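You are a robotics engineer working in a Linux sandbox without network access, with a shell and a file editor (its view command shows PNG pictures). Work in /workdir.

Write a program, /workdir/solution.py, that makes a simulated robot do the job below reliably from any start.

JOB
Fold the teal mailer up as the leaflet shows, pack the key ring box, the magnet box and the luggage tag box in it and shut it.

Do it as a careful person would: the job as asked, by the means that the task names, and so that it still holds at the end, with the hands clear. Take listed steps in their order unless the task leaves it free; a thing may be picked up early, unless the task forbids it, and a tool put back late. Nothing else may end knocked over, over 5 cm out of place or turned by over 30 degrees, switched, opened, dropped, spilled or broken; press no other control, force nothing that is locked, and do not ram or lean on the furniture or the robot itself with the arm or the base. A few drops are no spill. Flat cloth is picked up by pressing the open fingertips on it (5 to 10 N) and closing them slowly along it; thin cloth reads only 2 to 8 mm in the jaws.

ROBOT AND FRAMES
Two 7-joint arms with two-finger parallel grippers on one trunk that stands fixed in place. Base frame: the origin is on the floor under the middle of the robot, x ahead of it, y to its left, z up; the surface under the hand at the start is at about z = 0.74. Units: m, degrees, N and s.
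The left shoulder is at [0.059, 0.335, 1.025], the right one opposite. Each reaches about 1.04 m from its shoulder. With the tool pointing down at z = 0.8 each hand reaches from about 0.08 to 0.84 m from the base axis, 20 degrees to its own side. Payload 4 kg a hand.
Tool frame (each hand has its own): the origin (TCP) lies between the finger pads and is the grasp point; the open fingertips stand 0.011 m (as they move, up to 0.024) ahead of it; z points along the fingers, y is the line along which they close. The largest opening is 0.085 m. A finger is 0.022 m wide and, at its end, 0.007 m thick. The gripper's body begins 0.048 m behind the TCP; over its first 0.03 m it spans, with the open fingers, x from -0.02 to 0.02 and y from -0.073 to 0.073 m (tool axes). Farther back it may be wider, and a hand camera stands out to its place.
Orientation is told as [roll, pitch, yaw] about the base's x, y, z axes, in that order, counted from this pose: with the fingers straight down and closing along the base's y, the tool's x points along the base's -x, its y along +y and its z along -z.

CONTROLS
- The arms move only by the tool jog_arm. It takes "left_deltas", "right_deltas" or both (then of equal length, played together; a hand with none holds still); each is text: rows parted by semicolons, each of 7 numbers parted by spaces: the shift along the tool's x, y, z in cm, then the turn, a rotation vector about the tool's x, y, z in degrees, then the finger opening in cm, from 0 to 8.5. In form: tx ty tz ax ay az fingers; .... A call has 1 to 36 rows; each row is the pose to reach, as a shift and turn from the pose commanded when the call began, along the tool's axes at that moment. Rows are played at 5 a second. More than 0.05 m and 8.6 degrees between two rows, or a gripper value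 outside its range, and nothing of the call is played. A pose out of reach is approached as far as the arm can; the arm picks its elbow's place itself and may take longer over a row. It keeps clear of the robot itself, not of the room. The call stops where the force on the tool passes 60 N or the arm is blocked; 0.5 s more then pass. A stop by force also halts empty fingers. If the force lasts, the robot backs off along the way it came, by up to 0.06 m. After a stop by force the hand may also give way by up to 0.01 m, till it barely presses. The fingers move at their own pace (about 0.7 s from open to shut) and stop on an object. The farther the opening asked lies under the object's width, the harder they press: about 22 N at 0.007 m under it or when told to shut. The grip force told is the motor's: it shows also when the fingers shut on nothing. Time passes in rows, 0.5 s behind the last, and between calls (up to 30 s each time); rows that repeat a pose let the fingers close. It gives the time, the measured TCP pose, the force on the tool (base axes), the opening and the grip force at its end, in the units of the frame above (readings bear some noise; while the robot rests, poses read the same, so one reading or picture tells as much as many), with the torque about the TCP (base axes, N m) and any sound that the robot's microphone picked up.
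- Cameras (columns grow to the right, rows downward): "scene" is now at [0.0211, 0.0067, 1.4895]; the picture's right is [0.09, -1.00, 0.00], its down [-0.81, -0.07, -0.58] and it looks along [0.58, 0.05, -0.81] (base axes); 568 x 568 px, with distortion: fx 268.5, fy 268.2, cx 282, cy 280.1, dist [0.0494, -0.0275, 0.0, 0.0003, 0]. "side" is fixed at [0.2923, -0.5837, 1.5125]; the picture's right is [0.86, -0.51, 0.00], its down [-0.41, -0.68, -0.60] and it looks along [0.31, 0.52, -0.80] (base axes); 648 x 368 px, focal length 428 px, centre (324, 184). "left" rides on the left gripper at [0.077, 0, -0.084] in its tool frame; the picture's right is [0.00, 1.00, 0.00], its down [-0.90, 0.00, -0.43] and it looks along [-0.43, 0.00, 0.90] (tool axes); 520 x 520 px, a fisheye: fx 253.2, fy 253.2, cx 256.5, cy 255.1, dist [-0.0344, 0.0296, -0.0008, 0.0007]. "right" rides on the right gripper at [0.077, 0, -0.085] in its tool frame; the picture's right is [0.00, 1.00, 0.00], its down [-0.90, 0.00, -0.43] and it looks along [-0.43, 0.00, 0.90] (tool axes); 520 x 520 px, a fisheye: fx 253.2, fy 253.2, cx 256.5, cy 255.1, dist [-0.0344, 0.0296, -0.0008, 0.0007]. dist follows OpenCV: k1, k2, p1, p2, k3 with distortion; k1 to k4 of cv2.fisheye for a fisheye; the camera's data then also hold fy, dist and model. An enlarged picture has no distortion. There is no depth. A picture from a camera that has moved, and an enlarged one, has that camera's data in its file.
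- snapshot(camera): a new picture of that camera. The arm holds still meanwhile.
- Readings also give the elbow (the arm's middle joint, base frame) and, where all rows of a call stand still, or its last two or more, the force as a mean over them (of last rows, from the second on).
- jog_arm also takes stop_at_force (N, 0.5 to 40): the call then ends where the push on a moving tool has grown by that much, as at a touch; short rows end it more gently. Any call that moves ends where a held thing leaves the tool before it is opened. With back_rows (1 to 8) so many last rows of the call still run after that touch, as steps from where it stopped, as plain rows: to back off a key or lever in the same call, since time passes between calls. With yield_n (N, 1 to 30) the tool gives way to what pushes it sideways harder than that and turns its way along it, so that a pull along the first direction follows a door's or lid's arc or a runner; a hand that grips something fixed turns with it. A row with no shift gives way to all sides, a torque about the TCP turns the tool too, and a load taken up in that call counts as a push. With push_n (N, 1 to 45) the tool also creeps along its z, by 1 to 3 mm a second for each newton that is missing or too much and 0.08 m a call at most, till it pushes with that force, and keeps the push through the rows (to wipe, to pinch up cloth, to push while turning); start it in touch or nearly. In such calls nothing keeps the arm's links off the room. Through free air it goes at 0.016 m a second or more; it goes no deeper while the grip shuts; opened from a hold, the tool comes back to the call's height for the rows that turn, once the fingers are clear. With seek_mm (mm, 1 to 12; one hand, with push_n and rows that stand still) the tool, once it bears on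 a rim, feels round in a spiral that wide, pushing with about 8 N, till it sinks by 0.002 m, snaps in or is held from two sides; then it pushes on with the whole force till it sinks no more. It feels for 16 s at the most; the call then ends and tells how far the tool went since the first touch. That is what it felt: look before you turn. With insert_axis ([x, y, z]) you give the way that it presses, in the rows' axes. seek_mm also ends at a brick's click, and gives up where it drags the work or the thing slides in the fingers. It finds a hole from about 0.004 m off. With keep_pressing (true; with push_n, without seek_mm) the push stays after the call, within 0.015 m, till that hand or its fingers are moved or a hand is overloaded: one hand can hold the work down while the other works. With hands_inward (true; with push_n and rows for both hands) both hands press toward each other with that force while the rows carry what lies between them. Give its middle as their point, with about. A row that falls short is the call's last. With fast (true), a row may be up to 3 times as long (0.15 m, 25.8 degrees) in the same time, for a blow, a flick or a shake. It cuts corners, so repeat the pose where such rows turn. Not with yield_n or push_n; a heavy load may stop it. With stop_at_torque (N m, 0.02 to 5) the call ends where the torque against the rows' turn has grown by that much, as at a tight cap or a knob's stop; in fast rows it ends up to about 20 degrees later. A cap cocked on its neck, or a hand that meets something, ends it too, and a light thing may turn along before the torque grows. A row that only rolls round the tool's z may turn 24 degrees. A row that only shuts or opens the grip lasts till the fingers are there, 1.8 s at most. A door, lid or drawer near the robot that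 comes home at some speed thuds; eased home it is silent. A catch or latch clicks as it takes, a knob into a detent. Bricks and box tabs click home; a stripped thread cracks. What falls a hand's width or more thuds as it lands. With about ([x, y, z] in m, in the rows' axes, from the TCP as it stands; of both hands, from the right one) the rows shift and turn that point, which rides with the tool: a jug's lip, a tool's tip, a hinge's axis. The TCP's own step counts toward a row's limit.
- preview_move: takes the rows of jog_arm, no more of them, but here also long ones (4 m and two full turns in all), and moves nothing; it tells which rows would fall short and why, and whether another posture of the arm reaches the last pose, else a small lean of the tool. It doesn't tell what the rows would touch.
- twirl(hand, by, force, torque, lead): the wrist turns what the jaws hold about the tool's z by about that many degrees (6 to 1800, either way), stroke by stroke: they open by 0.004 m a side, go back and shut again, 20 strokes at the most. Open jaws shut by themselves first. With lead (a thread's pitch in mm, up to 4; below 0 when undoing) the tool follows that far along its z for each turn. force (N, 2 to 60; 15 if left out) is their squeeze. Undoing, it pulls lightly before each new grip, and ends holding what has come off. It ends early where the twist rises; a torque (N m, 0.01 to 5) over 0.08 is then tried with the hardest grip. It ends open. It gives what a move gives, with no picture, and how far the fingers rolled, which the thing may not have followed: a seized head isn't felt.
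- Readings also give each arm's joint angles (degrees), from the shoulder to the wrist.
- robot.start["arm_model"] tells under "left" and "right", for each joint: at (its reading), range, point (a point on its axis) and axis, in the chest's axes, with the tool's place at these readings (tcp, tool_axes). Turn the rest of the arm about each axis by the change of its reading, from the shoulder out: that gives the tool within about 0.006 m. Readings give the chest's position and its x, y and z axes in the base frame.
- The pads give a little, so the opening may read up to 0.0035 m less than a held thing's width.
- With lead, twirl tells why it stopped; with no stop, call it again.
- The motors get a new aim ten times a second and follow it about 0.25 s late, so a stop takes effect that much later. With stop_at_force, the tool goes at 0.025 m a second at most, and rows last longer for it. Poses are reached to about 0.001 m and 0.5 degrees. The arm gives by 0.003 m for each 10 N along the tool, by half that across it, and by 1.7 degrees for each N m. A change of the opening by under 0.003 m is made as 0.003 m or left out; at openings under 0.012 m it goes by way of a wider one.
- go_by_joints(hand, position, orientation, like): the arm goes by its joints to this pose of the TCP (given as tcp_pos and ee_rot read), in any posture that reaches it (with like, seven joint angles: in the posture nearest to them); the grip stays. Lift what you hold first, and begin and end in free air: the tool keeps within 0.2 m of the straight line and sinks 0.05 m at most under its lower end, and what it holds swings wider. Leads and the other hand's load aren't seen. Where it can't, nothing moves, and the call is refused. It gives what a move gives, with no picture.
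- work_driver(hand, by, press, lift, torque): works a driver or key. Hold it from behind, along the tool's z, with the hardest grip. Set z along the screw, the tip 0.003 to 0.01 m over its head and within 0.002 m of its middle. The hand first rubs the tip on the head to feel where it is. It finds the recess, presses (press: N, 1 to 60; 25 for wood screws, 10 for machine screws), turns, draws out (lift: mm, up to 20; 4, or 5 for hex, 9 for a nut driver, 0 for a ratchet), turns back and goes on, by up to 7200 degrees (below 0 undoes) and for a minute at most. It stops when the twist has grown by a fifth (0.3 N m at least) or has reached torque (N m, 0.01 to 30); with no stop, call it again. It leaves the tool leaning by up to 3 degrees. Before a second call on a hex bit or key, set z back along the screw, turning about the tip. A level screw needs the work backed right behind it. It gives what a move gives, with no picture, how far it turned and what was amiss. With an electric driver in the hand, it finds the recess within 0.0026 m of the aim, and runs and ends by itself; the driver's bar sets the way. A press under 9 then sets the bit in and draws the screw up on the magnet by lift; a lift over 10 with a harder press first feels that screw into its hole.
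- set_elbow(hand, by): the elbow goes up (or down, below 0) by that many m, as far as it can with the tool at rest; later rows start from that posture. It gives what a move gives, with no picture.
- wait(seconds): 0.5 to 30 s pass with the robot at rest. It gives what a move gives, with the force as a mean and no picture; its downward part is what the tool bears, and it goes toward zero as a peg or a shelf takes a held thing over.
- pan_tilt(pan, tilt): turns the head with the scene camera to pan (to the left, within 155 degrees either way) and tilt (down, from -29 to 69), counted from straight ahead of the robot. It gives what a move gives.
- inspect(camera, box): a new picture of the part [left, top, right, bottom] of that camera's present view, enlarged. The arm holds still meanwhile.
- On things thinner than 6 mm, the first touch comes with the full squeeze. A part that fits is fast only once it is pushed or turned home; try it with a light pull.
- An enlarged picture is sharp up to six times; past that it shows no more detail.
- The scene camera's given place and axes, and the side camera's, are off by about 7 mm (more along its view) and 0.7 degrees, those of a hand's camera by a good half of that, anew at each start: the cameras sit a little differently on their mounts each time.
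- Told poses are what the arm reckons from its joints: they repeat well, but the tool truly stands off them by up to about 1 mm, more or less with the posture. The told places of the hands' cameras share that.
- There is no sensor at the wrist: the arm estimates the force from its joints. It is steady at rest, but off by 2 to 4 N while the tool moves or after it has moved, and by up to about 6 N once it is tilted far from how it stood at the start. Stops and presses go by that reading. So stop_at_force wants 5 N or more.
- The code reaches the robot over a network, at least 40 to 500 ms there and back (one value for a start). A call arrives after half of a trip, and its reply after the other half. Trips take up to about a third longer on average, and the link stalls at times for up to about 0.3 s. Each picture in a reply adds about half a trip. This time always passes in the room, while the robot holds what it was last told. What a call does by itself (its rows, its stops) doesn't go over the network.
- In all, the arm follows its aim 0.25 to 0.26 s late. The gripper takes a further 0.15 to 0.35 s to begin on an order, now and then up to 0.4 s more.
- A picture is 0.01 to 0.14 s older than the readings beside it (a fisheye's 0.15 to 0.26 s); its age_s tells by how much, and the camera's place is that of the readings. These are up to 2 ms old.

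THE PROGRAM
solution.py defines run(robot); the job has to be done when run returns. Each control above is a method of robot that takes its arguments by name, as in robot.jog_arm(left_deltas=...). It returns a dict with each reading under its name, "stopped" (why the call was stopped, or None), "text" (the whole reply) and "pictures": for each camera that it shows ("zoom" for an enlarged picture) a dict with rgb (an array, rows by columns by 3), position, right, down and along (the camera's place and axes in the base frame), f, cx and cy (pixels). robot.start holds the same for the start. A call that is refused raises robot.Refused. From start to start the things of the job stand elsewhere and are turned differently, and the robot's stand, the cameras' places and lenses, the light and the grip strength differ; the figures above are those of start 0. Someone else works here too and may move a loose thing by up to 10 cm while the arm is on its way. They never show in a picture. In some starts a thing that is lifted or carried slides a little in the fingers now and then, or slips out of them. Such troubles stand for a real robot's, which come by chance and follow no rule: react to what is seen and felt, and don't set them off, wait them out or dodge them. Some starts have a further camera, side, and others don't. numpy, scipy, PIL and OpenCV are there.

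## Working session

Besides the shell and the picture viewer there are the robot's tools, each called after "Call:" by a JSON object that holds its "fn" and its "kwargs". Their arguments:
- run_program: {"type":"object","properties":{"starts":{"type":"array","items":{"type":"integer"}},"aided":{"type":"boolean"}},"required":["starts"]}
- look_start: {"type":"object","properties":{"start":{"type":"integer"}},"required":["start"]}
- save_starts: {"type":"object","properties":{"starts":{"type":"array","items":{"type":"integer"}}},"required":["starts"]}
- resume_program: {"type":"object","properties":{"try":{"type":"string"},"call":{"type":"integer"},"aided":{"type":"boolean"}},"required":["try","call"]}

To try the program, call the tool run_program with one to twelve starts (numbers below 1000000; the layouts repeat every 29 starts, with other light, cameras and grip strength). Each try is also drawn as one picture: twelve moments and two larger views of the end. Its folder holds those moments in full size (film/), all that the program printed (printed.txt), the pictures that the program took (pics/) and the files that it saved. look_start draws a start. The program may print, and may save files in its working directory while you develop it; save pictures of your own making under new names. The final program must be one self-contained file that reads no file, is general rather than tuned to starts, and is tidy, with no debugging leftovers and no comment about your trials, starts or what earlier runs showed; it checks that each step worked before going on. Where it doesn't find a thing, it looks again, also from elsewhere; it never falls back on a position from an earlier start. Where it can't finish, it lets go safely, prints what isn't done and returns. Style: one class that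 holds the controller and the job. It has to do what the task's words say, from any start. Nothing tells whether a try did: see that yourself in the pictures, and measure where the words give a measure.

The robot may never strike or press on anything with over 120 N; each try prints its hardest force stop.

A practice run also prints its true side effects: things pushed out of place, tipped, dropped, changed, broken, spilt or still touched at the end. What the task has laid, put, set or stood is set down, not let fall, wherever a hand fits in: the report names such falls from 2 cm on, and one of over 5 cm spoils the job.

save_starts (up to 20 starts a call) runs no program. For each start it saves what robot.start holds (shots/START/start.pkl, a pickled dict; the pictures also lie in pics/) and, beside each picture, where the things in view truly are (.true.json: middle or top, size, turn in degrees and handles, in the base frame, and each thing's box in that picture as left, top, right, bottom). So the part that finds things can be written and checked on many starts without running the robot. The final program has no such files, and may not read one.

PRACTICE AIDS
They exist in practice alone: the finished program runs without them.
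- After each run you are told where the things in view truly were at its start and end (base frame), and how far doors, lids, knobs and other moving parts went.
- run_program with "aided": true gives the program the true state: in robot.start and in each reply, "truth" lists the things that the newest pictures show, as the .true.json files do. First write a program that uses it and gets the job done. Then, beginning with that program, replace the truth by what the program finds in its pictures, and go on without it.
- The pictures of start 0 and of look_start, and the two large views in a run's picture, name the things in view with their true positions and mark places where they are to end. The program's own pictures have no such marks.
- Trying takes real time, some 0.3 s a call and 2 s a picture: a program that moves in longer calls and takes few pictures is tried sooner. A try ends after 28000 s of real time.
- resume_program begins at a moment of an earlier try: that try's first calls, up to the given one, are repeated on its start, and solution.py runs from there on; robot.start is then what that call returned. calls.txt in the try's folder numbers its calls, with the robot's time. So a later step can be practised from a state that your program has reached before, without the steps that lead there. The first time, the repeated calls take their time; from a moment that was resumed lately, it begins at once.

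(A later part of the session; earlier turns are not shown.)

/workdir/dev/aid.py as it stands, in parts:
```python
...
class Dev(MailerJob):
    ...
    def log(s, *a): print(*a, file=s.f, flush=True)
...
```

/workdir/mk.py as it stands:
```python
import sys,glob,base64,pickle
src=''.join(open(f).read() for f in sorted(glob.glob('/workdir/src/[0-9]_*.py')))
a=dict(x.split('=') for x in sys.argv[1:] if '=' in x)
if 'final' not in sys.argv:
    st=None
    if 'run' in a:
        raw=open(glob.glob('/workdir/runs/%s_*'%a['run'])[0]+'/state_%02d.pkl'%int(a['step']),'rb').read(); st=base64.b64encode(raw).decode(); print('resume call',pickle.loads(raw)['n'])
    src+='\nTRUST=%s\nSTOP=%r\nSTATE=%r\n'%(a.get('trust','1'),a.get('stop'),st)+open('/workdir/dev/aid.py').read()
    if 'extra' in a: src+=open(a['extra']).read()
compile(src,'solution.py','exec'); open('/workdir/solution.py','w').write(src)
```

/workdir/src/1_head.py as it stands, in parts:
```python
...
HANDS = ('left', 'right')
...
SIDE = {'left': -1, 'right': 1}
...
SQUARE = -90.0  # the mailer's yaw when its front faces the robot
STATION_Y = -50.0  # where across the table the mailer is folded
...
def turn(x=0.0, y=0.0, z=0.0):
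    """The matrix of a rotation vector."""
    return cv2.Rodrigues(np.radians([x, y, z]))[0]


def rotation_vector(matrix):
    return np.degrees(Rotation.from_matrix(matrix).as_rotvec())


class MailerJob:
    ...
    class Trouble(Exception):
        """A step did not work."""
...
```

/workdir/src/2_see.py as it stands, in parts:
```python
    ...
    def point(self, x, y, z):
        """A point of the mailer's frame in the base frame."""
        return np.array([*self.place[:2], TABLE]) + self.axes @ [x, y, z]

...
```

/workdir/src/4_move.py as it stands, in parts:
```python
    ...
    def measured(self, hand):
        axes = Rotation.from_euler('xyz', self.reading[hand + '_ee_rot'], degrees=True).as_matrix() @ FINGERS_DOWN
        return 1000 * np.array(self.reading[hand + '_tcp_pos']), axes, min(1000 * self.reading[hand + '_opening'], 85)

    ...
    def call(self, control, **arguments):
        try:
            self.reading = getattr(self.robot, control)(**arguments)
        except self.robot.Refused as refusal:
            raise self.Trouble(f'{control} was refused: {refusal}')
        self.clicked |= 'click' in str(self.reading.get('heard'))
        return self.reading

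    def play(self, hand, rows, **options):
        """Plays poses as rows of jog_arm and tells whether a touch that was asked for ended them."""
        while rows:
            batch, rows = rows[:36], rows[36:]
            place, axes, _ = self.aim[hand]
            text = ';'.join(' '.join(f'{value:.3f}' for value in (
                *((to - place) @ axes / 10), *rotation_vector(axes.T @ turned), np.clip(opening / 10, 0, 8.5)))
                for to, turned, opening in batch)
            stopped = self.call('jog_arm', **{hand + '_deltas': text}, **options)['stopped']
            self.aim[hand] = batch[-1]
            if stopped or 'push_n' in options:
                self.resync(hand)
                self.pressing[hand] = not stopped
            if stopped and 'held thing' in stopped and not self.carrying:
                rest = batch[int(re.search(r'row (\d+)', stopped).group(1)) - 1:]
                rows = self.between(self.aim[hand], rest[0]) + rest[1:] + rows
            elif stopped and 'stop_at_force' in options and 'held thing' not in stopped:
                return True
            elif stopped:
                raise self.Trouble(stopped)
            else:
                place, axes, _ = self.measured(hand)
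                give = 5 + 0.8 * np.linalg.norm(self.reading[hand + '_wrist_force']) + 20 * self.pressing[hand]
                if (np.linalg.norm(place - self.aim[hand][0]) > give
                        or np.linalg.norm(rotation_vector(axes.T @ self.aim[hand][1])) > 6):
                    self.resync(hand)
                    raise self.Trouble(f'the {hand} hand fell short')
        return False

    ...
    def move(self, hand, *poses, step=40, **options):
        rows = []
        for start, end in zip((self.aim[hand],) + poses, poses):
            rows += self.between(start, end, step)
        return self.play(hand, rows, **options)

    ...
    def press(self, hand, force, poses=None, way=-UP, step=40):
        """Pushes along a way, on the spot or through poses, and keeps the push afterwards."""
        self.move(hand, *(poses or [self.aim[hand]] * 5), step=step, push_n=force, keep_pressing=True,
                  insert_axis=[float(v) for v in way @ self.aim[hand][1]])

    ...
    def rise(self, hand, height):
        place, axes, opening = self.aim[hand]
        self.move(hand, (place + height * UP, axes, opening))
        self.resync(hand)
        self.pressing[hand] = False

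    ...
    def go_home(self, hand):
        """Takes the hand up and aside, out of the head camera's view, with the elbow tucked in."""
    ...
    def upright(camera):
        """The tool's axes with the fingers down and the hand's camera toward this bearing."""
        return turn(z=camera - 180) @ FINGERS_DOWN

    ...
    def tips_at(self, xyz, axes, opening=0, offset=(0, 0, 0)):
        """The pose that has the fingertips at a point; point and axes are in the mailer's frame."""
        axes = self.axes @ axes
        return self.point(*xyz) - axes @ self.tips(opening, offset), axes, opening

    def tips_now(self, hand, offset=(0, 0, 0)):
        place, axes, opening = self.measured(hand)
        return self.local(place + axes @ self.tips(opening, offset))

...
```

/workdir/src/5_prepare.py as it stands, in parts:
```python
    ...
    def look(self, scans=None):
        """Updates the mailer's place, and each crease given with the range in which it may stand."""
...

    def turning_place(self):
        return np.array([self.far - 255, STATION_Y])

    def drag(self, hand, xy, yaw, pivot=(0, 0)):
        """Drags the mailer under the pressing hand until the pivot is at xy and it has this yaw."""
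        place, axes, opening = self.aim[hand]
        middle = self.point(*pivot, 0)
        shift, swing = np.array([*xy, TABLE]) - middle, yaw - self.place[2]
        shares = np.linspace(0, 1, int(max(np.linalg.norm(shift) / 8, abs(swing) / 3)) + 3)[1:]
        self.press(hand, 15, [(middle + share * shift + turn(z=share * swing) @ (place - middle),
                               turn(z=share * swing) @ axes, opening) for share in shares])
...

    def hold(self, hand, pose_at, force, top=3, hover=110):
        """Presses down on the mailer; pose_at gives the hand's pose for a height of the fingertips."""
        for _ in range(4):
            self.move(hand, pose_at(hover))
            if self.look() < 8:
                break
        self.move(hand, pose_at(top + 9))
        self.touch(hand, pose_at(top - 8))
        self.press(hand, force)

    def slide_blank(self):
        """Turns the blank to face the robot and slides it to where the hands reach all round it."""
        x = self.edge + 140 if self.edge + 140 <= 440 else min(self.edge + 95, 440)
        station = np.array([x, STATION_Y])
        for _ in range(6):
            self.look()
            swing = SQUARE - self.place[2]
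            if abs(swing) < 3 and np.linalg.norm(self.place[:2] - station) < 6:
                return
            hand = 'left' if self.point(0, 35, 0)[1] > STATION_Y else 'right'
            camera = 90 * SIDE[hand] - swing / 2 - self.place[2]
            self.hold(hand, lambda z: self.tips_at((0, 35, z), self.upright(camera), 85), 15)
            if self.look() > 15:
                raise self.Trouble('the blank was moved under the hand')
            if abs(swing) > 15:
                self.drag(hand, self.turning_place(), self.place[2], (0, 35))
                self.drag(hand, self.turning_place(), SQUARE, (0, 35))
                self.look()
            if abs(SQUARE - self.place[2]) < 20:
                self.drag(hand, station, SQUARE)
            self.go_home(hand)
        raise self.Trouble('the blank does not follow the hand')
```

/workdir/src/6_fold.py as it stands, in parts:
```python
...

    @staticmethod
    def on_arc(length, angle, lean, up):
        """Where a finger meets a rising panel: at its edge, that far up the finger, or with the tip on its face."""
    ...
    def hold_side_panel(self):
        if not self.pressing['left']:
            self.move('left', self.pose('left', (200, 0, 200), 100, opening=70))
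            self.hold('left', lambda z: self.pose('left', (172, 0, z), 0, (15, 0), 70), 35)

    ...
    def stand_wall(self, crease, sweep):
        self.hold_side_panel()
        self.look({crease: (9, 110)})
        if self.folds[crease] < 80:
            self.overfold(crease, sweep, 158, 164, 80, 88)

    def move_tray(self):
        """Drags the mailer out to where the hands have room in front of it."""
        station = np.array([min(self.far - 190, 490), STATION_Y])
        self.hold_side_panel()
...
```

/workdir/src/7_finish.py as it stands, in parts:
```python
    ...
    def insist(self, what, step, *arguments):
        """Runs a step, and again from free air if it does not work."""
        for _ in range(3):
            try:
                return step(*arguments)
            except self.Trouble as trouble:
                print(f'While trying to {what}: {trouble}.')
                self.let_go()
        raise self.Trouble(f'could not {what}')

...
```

```bash
cd /workdir; tail -1 runs/042_start2/log.txt; python3 - <<'E'
p='/workdir/src/4_move.py'; s=open(p).read()
a=s.index("    def play(self"); b=s.index("    @staticmethod\n    def between")
s=s[:a]+'''    def deltas(self, hand, rows):
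        """Poses as the text that jog_arm takes."""
        place, axes, _ = self.aim[hand]
        return ';'.join(' '.join(f'{value:.3f}' for value in (
            *((to - place) @ axes / 10), *rotation_vector(axes.T @ turned), np.clip(opening / 10, 0, 8.5)))
            for to, turned, opening in rows)

    def play(self, hand, rows, **options):
        """Plays poses as rows of jog_arm and tells whether a touch that was asked for ended them."""
        while rows:
            batch, rows = rows[:36], rows[36:]
            stopped = self.call('jog_arm', **{hand + '_deltas': self.deltas(hand, batch)}, **options)['stopped']
            self.aim[hand] = batch[-1]
'''+s[s.index("            if stopped or 'push_n' in options:"):]
open(p,'w').write(s)
p='/workdir/src/5_prepare.py'; s=open(p).read()
a=s.index("    def turning_place("); b=s.index("    def hold(")
s=s[:a]+'''    def turning_place(self):
        return np.array([min(self.far - 255, 550), STATION_Y])

    def drag(self, hand, shift):
        """Drags the mailer along under the pressing hand."""
        place, axes, opening = self.aim[hand]
        self.press(hand, 15, [(place + [*shift, 0], axes, opening)], step=8)
        self.place = self.place + [*shift, 0]

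'''+s[b:]
a=s.index("    def slide_blank(")
s=s[:a]+'''    def shift_blank(self, middle):
        hand = 'left' if self.point(0, 35, 0)[1] > STATION_Y else 'right'
        self.hold(hand, lambda z: self.tips_at((0, 35, z), self.upright(90 * SIDE[hand] - self.place[2]), 60), 15)
        self.look()
        if np.linalg.norm(self.tips_now(hand)[:2] - [0, 35]) < 30:
            self.drag(hand, middle - self.point(0, 35, 0)[:2])
        self.go_home(hand)

    def turn_blank(self, swing):
        """Turns the blank about its middle between the pressing fingertips of both hands."""
        for hand in HANDS:
            def pose_at(z):
                bearing = -swing / 2 - self.place[2]
                return self.tips_at(turn(z=bearing) @ [0, -115 * SIDE[hand], z] + [0, 35, 0], self.upright(bearing))
            self.hold(hand, pose_at, 15)
        middle = (self.aim['left'][0] + self.aim['right'][0]) / 2
        turns = [turn(z=angle) for angle in np.linspace(0, swing, int(abs(swing) / 3) + 3)[1:]]
        rows = {hand: [(middle + by @ (place - middle), by @ axes, 0) for by in turns]
                for hand, (place, axes, _) in self.aim.items()}
        self.call('jog_arm', push_n=15, **{hand + '_deltas': self.deltas(hand, rows[hand]) for hand in HANDS})
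        self.place = np.array([*(middle - turn(z=swing) @ (middle - self.point(0, 0, 0)))[:2], self.place[2] + swing])
        for hand in HANDS:
            self.aim[hand] = (*self.measured(hand)[:2], 0)
            self.pressing[hand] = True
        for hand in HANDS:
            self.rise(hand, 60)
        for hand in HANDS:
            place, axes, _ = self.aim[hand]
            self.move(hand, (place + [0, -150 * SIDE[hand], 150], axes, 0))
            self.go_home(hand)

    def slide_blank(self):
        """Turns the blank to face the robot and slides it to where the hands reach all round it."""
        x = self.edge + 140 if self.edge + 140 <= 440 else min(self.edge + 95, 440)
        for _ in range(8):
            self.look()
            swing = SQUARE - self.place[2]
            goal = self.turning_place() if abs(swing) > 3 else np.array([x + 35, STATION_Y])
            if np.linalg.norm(self.point(0, 35, 0)[:2] - goal) > (15 if abs(swing) > 3 else 6):
                self.shift_blank(goal)
            elif abs(swing) > 3:
                self.turn_blank(swing / np.ceil(abs(swing) / 92))
            else:
                return
        raise self.Trouble('the blank does not follow the hands')
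'''
open(p,'w').write(s)
p='/workdir/src/6_fold.py'; s=open(p).read()
s=s.replace('''        self.hold_side_panel()
        for _ in range(3):
            self.look()
            if np.linalg.norm(self.place[:2] - station) < 10 and abs(self.place[2] - SQUARE) < 3:
                break
            self.drag('left', station, SQUARE)
        self.go_home('left')
''','''        self.hold_side_panel()
        self.drag('left', station - self.place[:2])
        self.go_home('left')
        self.look()
        if np.linalg.norm(self.place[:2] - station) > 15:
            raise self.Trouble('the mailer does not follow the hand')
''')
open(p,'w').write(s)
p='/workdir/dev/aid.py'; s=open(p).read()
s=s.replace("""print(f'While""","#")
open(p,'w').write(s)
E
python3 mk.py run=042 step=7; cat > lg.sh <<'E'
#!/bin/bash
# lg.sh RUN : flagged lines and the end
for r in "$@"; do for d in /workdir/runs/${r}_*; do echo "## $(basename $d)"; grep "^!!\|^END" $d/log.txt | cut -c1-${W:-230}; done; done
E
chmod +x lg.sh
```

```text
END  {'krb': [409, 250, 8, -55, 0], 'mb': [-374, 4, 8, -77, 0], 'ltb': [478, -34, 8, -77, 0]} sim 734 s real 927 calls 370
resume call 63
```

Call:
{"fn": "resume_program", "kwargs": {"try": "042_start2", "call": 63, "aided": true}}

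```text
start 2: the program ran to its end; ended at 1260 s after 584 calls; force stops 0; side effects: none; picture: runs/043_start2/film.png
truly, at the start (base frame, m): teal mailer middle [0.644, -0.041, 0.741], turned 87.0 degrees; key ring box middle [0.423, 0.403, 0.748], turned 22.0 degrees; teal mailer inside top [0.64, -0.041, 0.743], turned 87.0 degrees; magnet box middle [0.487, -0.322, 0.748], turned -30.0 degrees; luggage tag box middle [0.708, 0.412, 0.748], turned -140.0 degrees; teal mailer left lid wing middle [0.474, -0.143, 0.741], turned to 0.0 degrees (shut 90.0, open 0.0); teal mailer left back ear middle [0.557, -0.155, 0.741], turned to 0.0 degrees (shut 90.0, open 0.0); teal mailer left wall top middle [0.636, -0.206, 0.741], turned to -0.0 degrees (shut 90.0, open 0.0); teal mailer left outer wall middle [0.637, -0.171, 0.741], turned to -0.0 degrees (shut 90.0, open 0.0); teal mailer left inner wall middle [0.634, -0.24, 0.741], turned to -0.0 degrees (shut 90.0, open 0.0); teal mailer lid middle [0.479, -0.034, 0.741], turned to -0.0 degrees (shut 90.0, open 0.0); teal mailer back wall middle [0.56, -0.037, 0.741], turned to -0.0 degrees (shut 90.0, open 0.0); teal mailer tuck flap middle [0.402, -0.03, 0.741], turned to -0.0 degrees (shut 90.0, open 0.0); teal mailer left front ear middle [0.719, -0.162, 0.741], turned to -0.0 degrees (shut 90.0, open 0.0); teal mailer right lid wing middle [0.484, 0.076, 0.741], turned to 0.0 degrees (shut 90.0, open 0.0); teal mailer right back ear middle [0.568, 0.08, 0.741], turned to 0.0 degrees (shut 90.0, open 0.0)
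truly, at the end (base frame, m): teal mailer middle [0.483, -0.04, 0.741], turned -86.0 degrees; key ring box middle [0.486, -0.035, 0.767], turned -85.0 degrees; teal mailer inside top [0.487, -0.04, 0.743], turned -86.0 degrees; magnet box middle [0.493, -0.067, 0.751], turned 94.0 degrees; luggage tag box middle [0.485, -0.012, 0.751], turned 95.0 degrees; teal mailer right lid wing middle [0.543, -0.146, 0.854], turned to -1.5 degrees (shut 90.0, open 0.0); teal mailer right wall top middle [0.49, -0.135, 0.805], turned to 83.9 degrees (shut 90.0, open 0.0); teal mailer tuck flap middle [0.534, -0.037, 0.932], turned to 1.1 degrees (shut 90.0, open 0.0); teal mailer right front ear middle [0.461, -0.138, 0.772], turned to 89.4 degrees (shut 90.0, open 0.0); teal mailer left lid wing middle [0.526, 0.073, 0.854], turned to -1.4 degrees (shut 90.0, open 0.0); teal mailer right outer wall middle [0.49, -0.139, 0.773], turned to 89.6 degrees (shut 90.0, open 0.0); teal mailer right inner wall middle [0.49, -0.132, 0.775], turned to 95.4 degrees (shut 90.0, open 0.0); teal mailer right back ear middle [0.518, -0.133, 0.771], turned to 89.5 degrees (shut 90.0, open 0.0); teal mailer left wall top middle [0.475, 0.054, 0.805], turned to 84.5 degrees (shut 90.0, open 0.0); teal mailer lid middle [0.534, -0.037, 0.854], turned to -1.1 degrees (shut 90.0, open 0.0); teal mailer left front ear middle [0.446, 0.052, 0.772], turned to 89.4 degrees (shut 90.0, open 0.0)
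truly, parts that move: teal mailer left lid wing turns from 90 (shut) to 0 (open) degrees: 0 at the start, -5 to 0.2 on the way, -1.4 at the end; teal mailer left back ear turns from 90 (shut) to 0 (open) degrees: 0 at the start, -48.3 to 151.1 on the way, 89.5 at the end; teal mailer left wall top turns from 90 (shut) to 0 (open) degrees: -0 at the start, -0.5 to 91.4 on the way, 84.5 at the end; teal mailer left outer wall turns from 90 (shut) to 0 (open) degrees: -0 at the start, -0.9 to 90 on the way, 89.6 at the end; teal mailer left inner wall turns from 90 (shut) to 0 (open) degrees: -0 at the start, -0.2 to 108.6 on the way, 94.8 at the end; teal mailer lid turns from 90 (shut) to 0 (open) degrees: -0 at the start, -7.6 to 8.9 on the way, -1.1 at the end; teal mailer back wall turns from 90 (shut) to 0 (open) degrees: -0 at the start, -0 to 153.5 on the way, 90.6 at the end; teal mailer tuck flap turns from 90 (shut) to 0 (open) degrees: -0 at the start, -0 to 2.4 on the way, 1.1 at the end
While trying to slide the blank into reach: the blank does not follow the hands.
While trying to move the mailer out: the mailer does not follow the hand.
While trying to place the luggage tag box: the right hand met nothing where it should.
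While trying to pack the key ring box: the key ring box caught on the rim.
While trying to pack the key ring box: the key ring box caught on the rim.
While trying to pack the key ring box: the key ring box is not in the mailer.
gave up 25 could not pack the key ring box
```

```bash
cd /workdir && ./lg.sh 043; grep -v "^   " runs/043_start2/log.txt | cut -c1-220 | head -150
```

```text
## 043_start2
!! TROUBLE 202 slide the blank into reach | <run_path>.MailerJob.Trouble: the blank does not follow the hands
!! VISION 271 x5 [450.  -48.  -88.9] err [-5.  -3.3  0.6] q 0.18 {'back wall': (25, 26)} tilt 26 | bw=26
!! VISION 276 x5 [450.  -48.  -88.9] err [0. 0. 0.] q 0.19 {'front wall': (0, 1)} tilt 26 | bw=26
!! VISION 282 x5 [450.  -48.  -88.9] err [0. 0. 0.] q 0.16 {} tilt 26 | bw=26
!! VISION 307 x5 [452. -48. -88.] err [-4.2 -2.6  0.3] q 0.18 {} tilt 25 | bw=25 fw=39
!! TROUBLE 332 move the mailer out | <run_path>.MailerJob.Trouble: the mailer does not follow the hand
!! VISION 377 x5 [483.  -50.  -88.1] err [ 1.8 -0.5  0.6] q 0.59 {'right front ear': (92, 90)} tilt 0 | bw=82 fw=83 lbe=-23 lfe=-18 rbe=85 rfe=90
!! VISION 386 x5 [482.  -49.  -88.1] err [ 1. -1. -0.] q 0.58 {} tilt 0 | bw=82 fw=83 lbe=-23 lfe=-18 rbe=85 rfe=90
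!! ELBOW 0.5101 wall 630.0
!! VISION 441 x1 [483.  -49.  -88.1] err [ 0.1 -1.1  0.1] q 0.67 {'right outer wall': (40, 84)} tilt 0 | bw=81 fw=84 lbe=89 lfe=91 low=38 rbe=85 rfe=90 row=84 rwt=2
!! VISION 442 x1 [483.  -49.  -88.1] err [ 0.1 -1.2  0.2] q 0.66 {'right outer wall': (40, 84)} tilt 0 | bw=81 fw=84 lbe=89 lfe=91 low=38 rbe=85 rfe=90 row=84 rwt=2
!! VISION 458 x1 [483.  -48.  -88.6] err [ 1.9 -1.6  1.5] q 0.82 {} tilt 0 | bw=88 fw=88 lbe=89 lfe=91 low=38 rbe=89 rfe=89 riw=95 row=90 rwt=84
!! BOX 544 ltb left [488. -44.  88.] z 0.761 tilt 25 err [4.8 1.8 5.9] m 0.90
!! TROUBLE 552 place the luggage tag box | <run_path>.MailerJob.Trouble: the right hand met nothing where it should
!! VISION 564 x1 [482.  -40.  -87.7] err [-0.  -1.   2.5] q 0.96 {} tilt 0 | bw=91 fw=89 lbe=90 lfe=89 liw=95 low=90 lwt=84 rbe=90 rfe=89 riw=95 row=90 rwt=84 rw=-2
!! TROUBLE 595 pack the key ring box | <run_path>.MailerJob.Trouble: the key ring box caught on the rim
!! BOX 600 krb scene [350. 341.   0.] z 1.062 tilt 10 err None m 0.61
!! HEARD thud
!! TROUBLE 617 pack the key ring box | <run_path>.MailerJob.Trouble: the key ring box caught on the rim
!! BOX 622 krb scene [350. 342.   0.] z 1.062 tilt 10 err None m 0.54
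!! HEARD thud
!! BOX 644 krb left [486. -35. -85.] z 0.767 tilt 0 err None m 0.45
!! TROUBLE 644 pack the key ring box | <run_path>.MailerJob.Trouble: the key ring box is not in the mailer
!! GAVE UP could not pack the key ring box
END bw=91 fw=89 lbe=90 lfe=89 liw=95 low=90 lwt=84 rbe=90 rfe=89 riw=95 row=90 rwt=84 rw=-2 {'krb': [-5, 3, 27, 1, 0], 'mb': [28, 8, 11, 0, 0], 'ltb': [-28, 4, 11, 1, 0]} sim 1260 s real 1565 calls 647
== 7 slide the blank into reach (call 63)
 look 64 x1 [644. -41.  87.] err [-0.2 -0.7  0.7] q 1.00 {} tilt 0 | 
 look 66 x1 [644.  -41.   87.2] err [-0.3 -0.7  0.6] q 0.99 {} tilt 0 | 
 look 70 x1 [644.  -41.   87.2] err [-0.1 -0.8  0.5] q 1.00 {} tilt 0 | 
 look 75 x1 [593. -50.  87.] err [ 0.3 -0.8  0.6] q 1.00 {} tilt 0 | 
 look 77 x1 [593. -50.  87.] err [ 0.3 -0.7  0.6] q 1.00 {} tilt 0 | 
 look 81 x1 [593. -50.  87.] err [ 0.4 -0.8  0.6] q 1.00 {} tilt 0 | 
 look 86 x1 [583.  -51.   87.2] err [ 0.  -0.5  0.6] q 1.00 {} tilt 0 | 
 look 88 x1 [583.  -51.   87.2] err [ 0.  -0.4  0.6] q 1.00 {} tilt 0 | 
 look 93 x1 [583.  -51.   87.2] err [-0.  -0.3  0.6] q 1.00 {} tilt 0 | 
 look 108 x3 [562.  -84.   13.9] err [ 0.2 -0.5  0.4] q 1.00 {} tilt 0 | 
 look 110 x1 [562.  -84.   13.9] err [ 0.2 -0.5  0.4] q 1.00 {} tilt 0 | 
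 look 115 x1 [562.  -84.   13.9] err [ 0.2 -0.5  0.4] q 1.00 {} tilt 0 | 
 look 130 x3 [545.  -83.  -16.9] err [ 1.3 -1.3  0.5] q 1.00 {} tilt 0 | 
 look 132 x1 [545.  -83.  -16.9] err [ 1.  -1.3  0.4] q 1.00 {} tilt 0 | 
 look 136 x1 [546.  -83.  -16.9] err [ 0.3 -1.2  0.5] q 1.00 {} tilt 0 | 
 look 141 x1 [538.  -83.  -17.1] err [ 0.4 -0.8  0.4] q 1.00 {} tilt 0 | 
 look 143 x1 [538.  -83.  -17.1] err [ 0.3 -0.6  0.4] q 1.00 {} tilt 0 | 
 look 148 x1 [538.  -83.  -17.1] err [ 0.3 -0.6  0.4] q 1.00 {} tilt 0 | 
 look 163 x3 [518.  -61.  -70.2] err [ 1.2 -1.1  0.3] q 1.00 {} tilt 0 | 
 look 165 x1 [518.  -61.  -70.2] err [ 1.2 -1.1  0.3] q 1.00 {} tilt 0 | 
 look 170 x1 [518.  -61.  -70.1] err [ 1.3 -1.2  0.2] q 1.00 {} tilt 0 | 
 look 183 x1 [517.  -52.  -86.1] err [ 0.4 -1.1  0.1] q 1.00 {} tilt 0 | 
 look 185 x1 [517.  -52.  -86.1] err [ 0.4 -1.   0.1] q 1.00 {} tilt 0 | 
 look 190 x1 [517.  -52.  -86.2] err [ 0.5 -1.2  0.2] q 1.00 {} tilt 0 | 
!! TROUBLE 202 slide the blank into reach | <run_path>.MailerJob.Trouble: the blank does not follow the hands
 look 203 x1 [517.  -51.  -88.1] err [ 1.1 -1.2  0.2] q 1.00 {} tilt 0 | 
 look 205 x1 [517.  -51.  -88.1] err [ 1.1 -1.2  0.2] q 1.00 {} tilt 0 | 
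 look 209 x1 [518.  -51.  -88.1] err [ 1.  -0.9  0.2] q 1.00 {} tilt 0 | 
 look 214 x1 [461.  -49.  -88.9] err [ 0.5 -1.4  0.6] q 1.00 {} tilt 0 | 
 look 216 x1 [461.  -49.  -88.9] err [ 0.4 -1.4  0.5] q 1.00 {} tilt 0 | 
 look 220 x1 [461.  -49.  -88.9] err [ 0.5 -1.6  0.6] q 1.00 {} tilt 0 | 
 look 225 x1 [448.  -51.  -88.3] err [ 1.1 -1.3  0.2] q 1.00 {} tilt 0 | 
 look 227 x1 [448.  -51.  -88.3] err [ 1.2 -1.2  0.2] q 1.00 {} tilt 0 | 
 look 231 x1 [448.  -51.  -88.3] err [ 1.1 -1.2  0.2] q 1.00 {} tilt 0 | 
 look 236 x1 [446.  -50.  -88.9] err [ 0.8 -1.6  0.7] q 1.00 {} tilt 0 | 
 look 238 x1 [446.  -50.  -88.9] err [ 0.9 -1.6  0.7] q 1.00 {} tilt 0 | 
 look 242 x1 [446.  -50.  -88.9] err [ 0.9 -1.5  0.7] q 1.00 {} tilt 0 | 
 look 246 x1 [444.  -49.  -88.9] err [ 0.9 -2.1  0.7] q 1.00 {} tilt 0 | 
== 8 crease the back wall (call 246)
 look 247 x1 [444.  -49.  -88.9] err [ 0.9 -2.1  0.6] q 1.00 {'back wall': (0, 0)} tilt 0 | 
 look 249 x1 [444.  -49.  -88.9] err [ 0.9 -2.1  0.6] q 1.00 {} tilt 0 | 
 look 253 x1 [444.  -49.  -88.9] err [ 1.  -2.3  0.6] q 1.00 {} tilt 0 | 
!! VISION 271 x5 [450.  -48.  -88.9] err [-5.  -3.3  0.6] q 0.18 {'back wall': (25, 26)} tilt 26 | bw=26
== 9 crease the front wall (call 271)
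!! VISION 276 x5 [450.  -48.  -88.9] err [0. 0. 0.] q 0.19 {'front wall': (0, 1)} tilt 26 | bw=26
!! VISION 282 x5 [450.  -48.  -88.9] err [0. 0. 0.] q 0.16 {} tilt 26 | bw=26
 look 286 x1 [444.  -48.  -88.9] err [ 0.6 -1.9  0.5] q 1.00 {} tilt 0 | bw=24
 look 298 x1 [447. -49. -88.] err [ 0.8 -1.6  0.3] q 1.00 {'front wall': (40, 39)} tilt 0 | bw=24 fw=39
== 10 stand the back wall up (call 300)
!! VISION 307 x5 [452. -48. -88.] err [-4.2 -2.6  0.3] q 0.18 {} tilt 25 | bw=25 fw=39
 look 311 x1 [446.  -48.  -87.2] err [ 0.5 -1.7 -0.3] q 1.00 {'back wall': (24, 24)} tilt 0 | bw=24 fw=39
 look 319 x1 [446.  -48.  -87.2] err [ 0.8 -1.8 -0.2] q 0.88 {'back wall': (93, 91)} tilt 0 | bw=91 fw=39 lbe=-23 l=2 rbe=-23
== 11 stand the front wall up (call 319)
 look 320 x1 [446.  -48.  -87.2] err [ 1.3 -1.9 -0.3] q 0.88 {'front wall': (39, 39)} tilt 0 | bw=91 fw=39 lbe=-23 l=2 rbe=-23
 look 327 x1 [453.  -48.  -87.6] err [ 2.5 -1.2  1.1] q 0.80 {'front wall': (87, 90)} tilt 0 | bw=90 fw=90 lbe=-23 lfe=-18 rbe=-23 rfe=-18
== 12 move the mailer out (call 327)
 look 332 x1 [471.  -50.  -88.9] err [ 2.4 -1.1  0.9] q 0.63 {} tilt 0 | bw=89 fw=90 lbe=-23 lfe=-18 rbe=-23 rfe=-18
!! TROUBLE 332 move the mailer out | <run_path>.MailerJob.Trouble: the mailer does not follow the hand
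 look 337 x3 [471.  -50.  -88.9] err [ 2.7 -1.4  0.1] q 0.60 {} tilt 0 | bw=89 fw=90 lbe=-23 lfe=-18 rbe=-23 rfe=-18
 look 347 x3 [481.  -50.  -89.1] err [ 1.7 -1.   0.3] q 0.60 {} tilt 0 | bw=88 fw=90 lbe=-23 lfe=-18 rbe=-23 rfe=-18
== 13 fold the right back ear in (call 347)
 look 350 x1 [481.  -50.  -89.1] err [ 1.7 -0.8  0.5] q 0.70 {} tilt 0 | bw=88 fw=90 lbe=-23 lfe=-18 rbe=-23 rfe=-18
 look 354 x1 [481.  -50.  -89.1] err [ 1.6 -1.   0.2] q 0.69 {'right back ear': (-25, -23)} tilt 0 | bw=88 fw=90 lbe=-23 lfe=-18 rbe=-23 rfe=-18
 look 363 x1 [483.  -49.  -88.1] err [ 1.1 -1.5  0.3] q 0.64 {'right back ear': (89, 85)} tilt 0 | bw=82 fw=90 lbe=-23 lfe=-18 rbe=85 rfe=-18
== 14 fold the right front ear in (call 363)
 look 364 x1 [483.  -49.  -88.1] err [ 1.8 -1.5  0.6] q 0.69 {'right front ear': (-19, -18)} tilt 0 | bw=82 fw=90 lbe=-23 lfe=-18 rbe=85 rfe=-18
!! VISION 377 x5 [483.  -50.  -88.1] err [ 1.8 -0.5  0.6] q 0.59 {'right front ear': (92, 90)} tilt 0 | bw=82 fw=83 lbe=-23 lfe=-18 rbe=85 rfe=90
== 15 fold the left back ear in (call 377)
!! VISION 386 x5 [482.  -49.  -88.1] err [ 1. -1. -0.] q 0.58 {} tilt 0 | bw=82 fw=83 lbe=-23 lfe=-18 rbe=85 rfe=90
 look 390 x1 [482.  -49.  -88.1] err [ 0.9 -1.2  0.5] q 0.64 {'left back ear': (-26, -23)} tilt 0 | bw=82 fw=83 lbe=-23 lfe=-18 rbe=85 rfe=90
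 look 399 x1 [483.  -48.  -88.1] err [ 0.3 -1.8  0.4] q 0.63 {'left back ear': (90, 89)} tilt 0 | bw=81 fw=83 lbe=89 lfe=-18 rbe=85 rfe=90
!! ELBOW 0.5101 wall 630.0
== 16 fold the left front ear in (call 399)
 look 400 x1 [483.  -48.  -88.1] err [ 0.4 -1.8  0.4] q 0.66 {'left front ear': (-17, -18)} tilt 0 | bw=81 fw=83 lbe=89 lfe=-18 rbe=85 rfe=90
 look 409 x1 [483.  -48.  -88.1] err [ 0.8 -1.6  0.4] q 0.68 {'left front ear': (90, 91)} tilt 0 | bw=81 fw=84 lbe=89 lfe=91 rbe=85 rfe=90
== 17 raise the left side wall (call 409)
 look 410 x1 [483.  -48.  -88.1] err [ 1.3 -1.2  0.2] q 0.68 {'left outer wall': (-1, 0)} tilt 0 | bw=81 fw=84 lbe=89 lfe=91 rbe=85 rfe=90
 look 421 x1 [483. -48. -88.] err [ 0.8 -1.5  0.3] q 0.67 {'left outer wall': (39, 38)} tilt 0 | bw=81 fw=84 lbe=89 lfe=91 low=38 rbe=85 rfe=90
== 18 raise the right side wall (call 421)
 look 426 x1 [483.  -48.  -88.1] err [ 0.5 -1.9  0.4] q 0.66 {} tilt 0 | bw=81 fw=84 lbe=89 lfe=91 low=38 rbe=85 rfe=90
 look 430 x1 [483.  -48.  -88.1] err [ 0.6 -2.1  0.5] q 0.65 {'right outer wall': (-1, 0)} tilt 0 | bw=81 fw=84 lbe=89 lfe=91 low=38 rbe=85 rfe=90
!! VISION 441 x1 [483.  -49.  -88.1] err [ 0.1 -1.1  0.1] q 0.67 {'right outer wall': (40, 84)} tilt 0 | bw=81 fw=84 lbe=89 lfe=91 low=38 rbe=85 rfe=90 row=84 rwt=2
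== 19 roll the right side wall in (call 441)
!! VISION 442 x1 [483.  -49.  -88.1] err [ 0.1 -1.2  0.2] q 0.66 {'right outer wall': (40, 84)} tilt 0 | bw=81 fw=84 lbe=89 lfe=91 low=38 rbe=85 rfe=90 row=84 rwt=2
== 20 roll the left side wall in (call 455)
!! VISION 458 x1 [483.  -48.  -88.6] err [ 1.9 -1.6  1.5] q 0.82 {} tilt 0 | bw=88 fw=88 lbe=89 lfe=91 low=38 rbe=89 rfe=89 riw=95 row=90 rwt=84
 look 462 x1 [483.  -48.  -88.6] err [ 2.4 -2.6  0.9] q 0.90 {'left outer wall': (36, 38)} tilt 0 | bw=88 fw=88 lbe=89 lfe=91 low=38 rbe=89 rfe=89 riw=95 row=90 rwt=84
== 21 pack the magnet box (call 478)
 look 479 x1 [486. -49. -87.] err [ 1.7 -1.2  0.3] q 0.90 {} tilt 0 | bw=89 fw=89 lbe=89 lfe=89 liw=95 low=90 lwt=84 rbe=89 rfe=89 riw=95 row=90 rwt=84
 box 480 mb scene [ 487. -416.    0.] z 0.748 tilt 0 err [ 4.7  0.1 -1.2] m 0.93
 box 483 mb right [ 487. -416.    0.] z 0.748 tilt 0 err [-1.8  1.6 -0.3] m 0.95
 look 489 x1 [486. -49. -87.] err [ 2.  -1.3  0.3] q 0.87 {} tilt 0 | bw=89 fw=89 lbe=89 lfe=89 liw=95 low=90 lwt=84 rbe=89 rfe=89 riw=95 row=90 rwt=84
 note in hand magnet box [ 2.1  1.3 -1.1] 0.9088184237480164
 box 498 mb right [494. -69.  93.] z 0.751 tilt 0 err [ 1.8 -1.6 -0.5] m 0.95
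 inside {'krb': [-455, -40, 8, -71, 0], 'mb': [20, 7, 11, 0, 0], 'ltb': [-443, 252, 8, 87, 0]}
== 22 place the magnet box (call 501)
 look 504 x1 [486. -49. -87.] err [ 1.8 -1.1  0.4] q 0.90 {} tilt 0 | bw=89 fw=89 lbe=89 lfe=89 liw=95 low=90 lwt=84 rbe=89 rfe=89 riw=95 row=90 rwt=84
 look 508 x1 [484.  -58.  -90.5] err [ 0.  -1.4 -1.3] q 0.98 {} tilt 0 | bw=91 fw=89 lbe=90 lfe=89 liw=95 low=90 lwt=84 lw=-2 rbe=89 rfe=89 riw=95 row=90 rwt=84
 look 518 x1 [484.  -65.  -92.2] err [ 0.2 -1.8  0. ] q 0.98 {} tilt 0 | bw=91 fw=89 lbe=90 lfe=89 liw=95 low=90 lwt=84 lw=-2 rbe=90 rfe=89 riw=95 row=90 rwt=84
 box 521 mb right [490. -87.  88.] z 0.751 tilt 0 err [ 2.2 -1.  -0.2] m 0.95
 inside {'krb': [-465, -79, 8, -66, 0], 'mb': [22, 7, 11, 0, 0], 'ltb': [-479, 213, 8, -88, 0]}
== 23 pack the luggage tag box (call 524)
 look 525 x1 [484.  -65.  -92.2] err [ 0.3 -1.5  0.3] q 0.97 {} tilt 0 | bw=91 fw=89 lbe=90 lfe=89 liw=95 low=90 lwt=84 lw=-2 rbe=90 rfe=89 riw=95 row=90 rwt=84
 box 526 ltb scene [ 715.  406. -180.] z 0.748 tilt 0 err [-2.8  0.5  1.6] m 0.92
 box 529 ltb left [ 715.  406. -180.] z 0.748 tilt 0 err [ 0.4 -1.2  0.1] m 0.97
 look 535 x1 [484.  -65.  -92.2] err [ 0.6 -1.6  0.2] q 0.98 {} tilt 0 | bw=91 fw=89 lbe=90 lfe=89 liw=95 low=90 lwt=84 lw=-2 rbe=90 rfe=89 riw=95 row=90 rwt=84
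 note in hand luggage tag box [ 1.6  0.6 -2. ] 0.893639326095581
!! BOX 544 ltb left [488. -44.  88.] z 0.761 tilt 25 err [4.8 1.8 5.9] m 0.90
 inside {'krb': [-465, -79, 8, -66, 0], 'mb': [22, 7, 11, 0, 0], 'ltb': [-21, 3, 21, 0, 25]}
== 24 place the luggage tag box (call 547)
 look 550 x1 [484.  -65.  -92.2] err [ 0.2 -1.6  0.2] q 0.97 {} tilt 0 | bw=91 fw=89 lbe=90 lfe=89 liw=95 low=90 lwt=84 lw=-2 rbe=90 rfe=89 riw=95 row=90 rwt=84
!! TROUBLE 552 place the luggage tag box | <run_path>.MailerJob.Trouble: the right hand met nothing where it should
 look 558 x1 [482.  -47.  -90.1] err [ 0.1 -1.1  1.2] q 0.97 {} tilt 0 | bw=91 fw=89 lbe=90 lfe=89 liw=95 low=90 lwt=84 rbe=90 rfe=89 riw=95 row=90 rwt=84
 look 560 x1 [482.  -47.  -90.1] err [ 0.  -1.1  1.2] q 0.96 {} tilt 0 | bw=91 fw=89 lbe=90 lfe=89 liw=95 low=90 lwt=84 rbe=90 rfe=89 riw=95 row=90 rwt=84
!! VISION 564 x1 [482.  -40.  -87.7] err [-0.  -1.   2.5] q 0.96 {} tilt 0 | bw=91 fw=89 lbe=90 lfe=89 liw=95 low=90 lwt=84 rbe=90 rfe=89 riw=95 row=90 rwt=84 rw=-2
 look 574 x1 [483.  -40.  -85.8] err [-0.7 -1.5  0.9] q 0.96 {} tilt 0 | bw=91 fw=89 lbe=90 lfe=89 liw=95 low=90 lwt=84 rbe=90 rfe=89 riw=95 row=90 rwt=84 rw=-2
 box 577 ltb left [486. -20.  94.] z 0.76 tilt 21 err [3.8 2.6 3.9] m 0.92
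 inside {'krb': [-446, -27, 8, -72, 0], 'mb': [28, 8, 11, 0, 0], 'ltb': [-20, 4, 20, 0, 21]}
== 25 pack the key ring box (call 580)
 look 581 x1 [483.  -40.  -85.8] err [-0.4 -1.6  0.7] q 0.97 {} tilt 0 | bw=91 fw=89 lbe=90 lfe=89 liw=95 low=90 lwt=84 rbe=90 rfe=89 riw=95 row=90 rwt=84 rw=-2
 box 582 krb scene [423. 403.  22.] z 0.748 tilt 0 err [-1.2 -2.5  1.1] m 0.88
 box 585 krb left [423. 403.  22.] z 0.748 tilt 0 err [-0.  -0.7  0.6] m 0.88
 look 591 x1 [483.  -40.  -85.8] err [ 0.2 -1.4  0.6] q 0.97 {} tilt 0 | bw=91 fw=89 lbe=90 lfe=89 liw=95 low=90 lwt=84 rbe=90 rfe=89 riw=95 row=90 rwt=84 rw=-2
 note in hand key ring box [1.4 1.3 0. ] 0.7382543683052063
!! TROUBLE 595 pack the key ring box | <run_path>.MailerJob.Trouble: the key ring box caught on the rim
 look 599 x1 [483.  -40.  -85.8] err [-0.5 -1.7  0.6] q 0.97 {} tilt 0 | bw=91 fw=89 lbe=90 lfe=89 liw=95 low=90 lwt=84 rbe=90 rfe=89 riw=95 row=90 rwt=84 rw=-2
!! BOX 600 krb scene [350. 341.   0.] z 1.062 tilt 10 err None m 0.61
!! HEARD thud
 box 603 krb left [428. 357.   2.] z 0.748 tilt 0 err [ 0.6 -2.7 -0.3] m 0.88
 box 607 krb left [428. 357.   2.] z 0.748 tilt 0 err [-0.  -1.9 -0.2] m 0.88
 look 613 x1 [483.  -40.  -85.8] err [ 0.2 -1.5  0.6] q 0.97 {} tilt 0 | bw=91 fw=89 lbe=90 lfe=89 liw=95 low=90 lwt=84 rbe=90 rfe=89 riw=95 row=90 rwt=84 rw=-2
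 note in hand key ring box [ 1.4  3.2 -0.4] 0.7359408140182495
!! TROUBLE 617 pack the key ring box | <run_path>.MailerJob.Trouble: the key ring box caught on the rim
 look 621 x1 [483.  -40.  -85.8] err [-0.5 -1.7  0.7] q 0.97 {} tilt 0 | bw=91 fw=89 lbe=90 lfe=89 liw=95 low=90 lwt=84 rbe=90 rfe=89 riw=95 row=90 rwt=84 rw=-2
!! BOX 622 krb scene [350. 342.   0.] z 1.062 tilt 10 err None m 0.54
!! HEARD thud
 box 625 krb left [418. 351.  -2.] z 0.748 tilt 0 err [ 0.7 -1.7  0.1] m 0.88
 box 629 krb left [418. 351.  -2.] z 0.748 tilt 0 err [ 0.1 -0.8  0.2] m 0.88
 look 635 x1 [483.  -40.  -85.8] err [ 0.3 -1.6  0.6] q 0.97 {} tilt 0 | bw=91 fw=89 lbe=90 lfe=89 liw=95 low=90 lwt=84 rbe=90 rfe=89 riw=95 row=90 rwt=84 rw=-2
 note in hand key ring box [ 1.5  1.5 -0.8] 0.7402428984642029
!! BOX 644 krb left [486. -35. -85.] z 0.767 tilt 0 err None m 0.45
!! TROUBLE 644 pack the key ring box | <run_path>.MailerJob.Trouble: the key ring box is not in the mailer
!! GAVE UP could not pack the key ring box
END bw=91 fw=89 lbe=90 lfe=89 liw=95 low=90 lwt=84 rbe=90 rfe=89 riw=95 row=90 rwt=84 rw=-2 {'krb': [-5, 3, 27, 1, 0], 'mb': [28, 8, 11, 0, 0], 'ltb': [-28, 4, 11, 1, 0]} sim 1260 s real 1565 calls 647
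```

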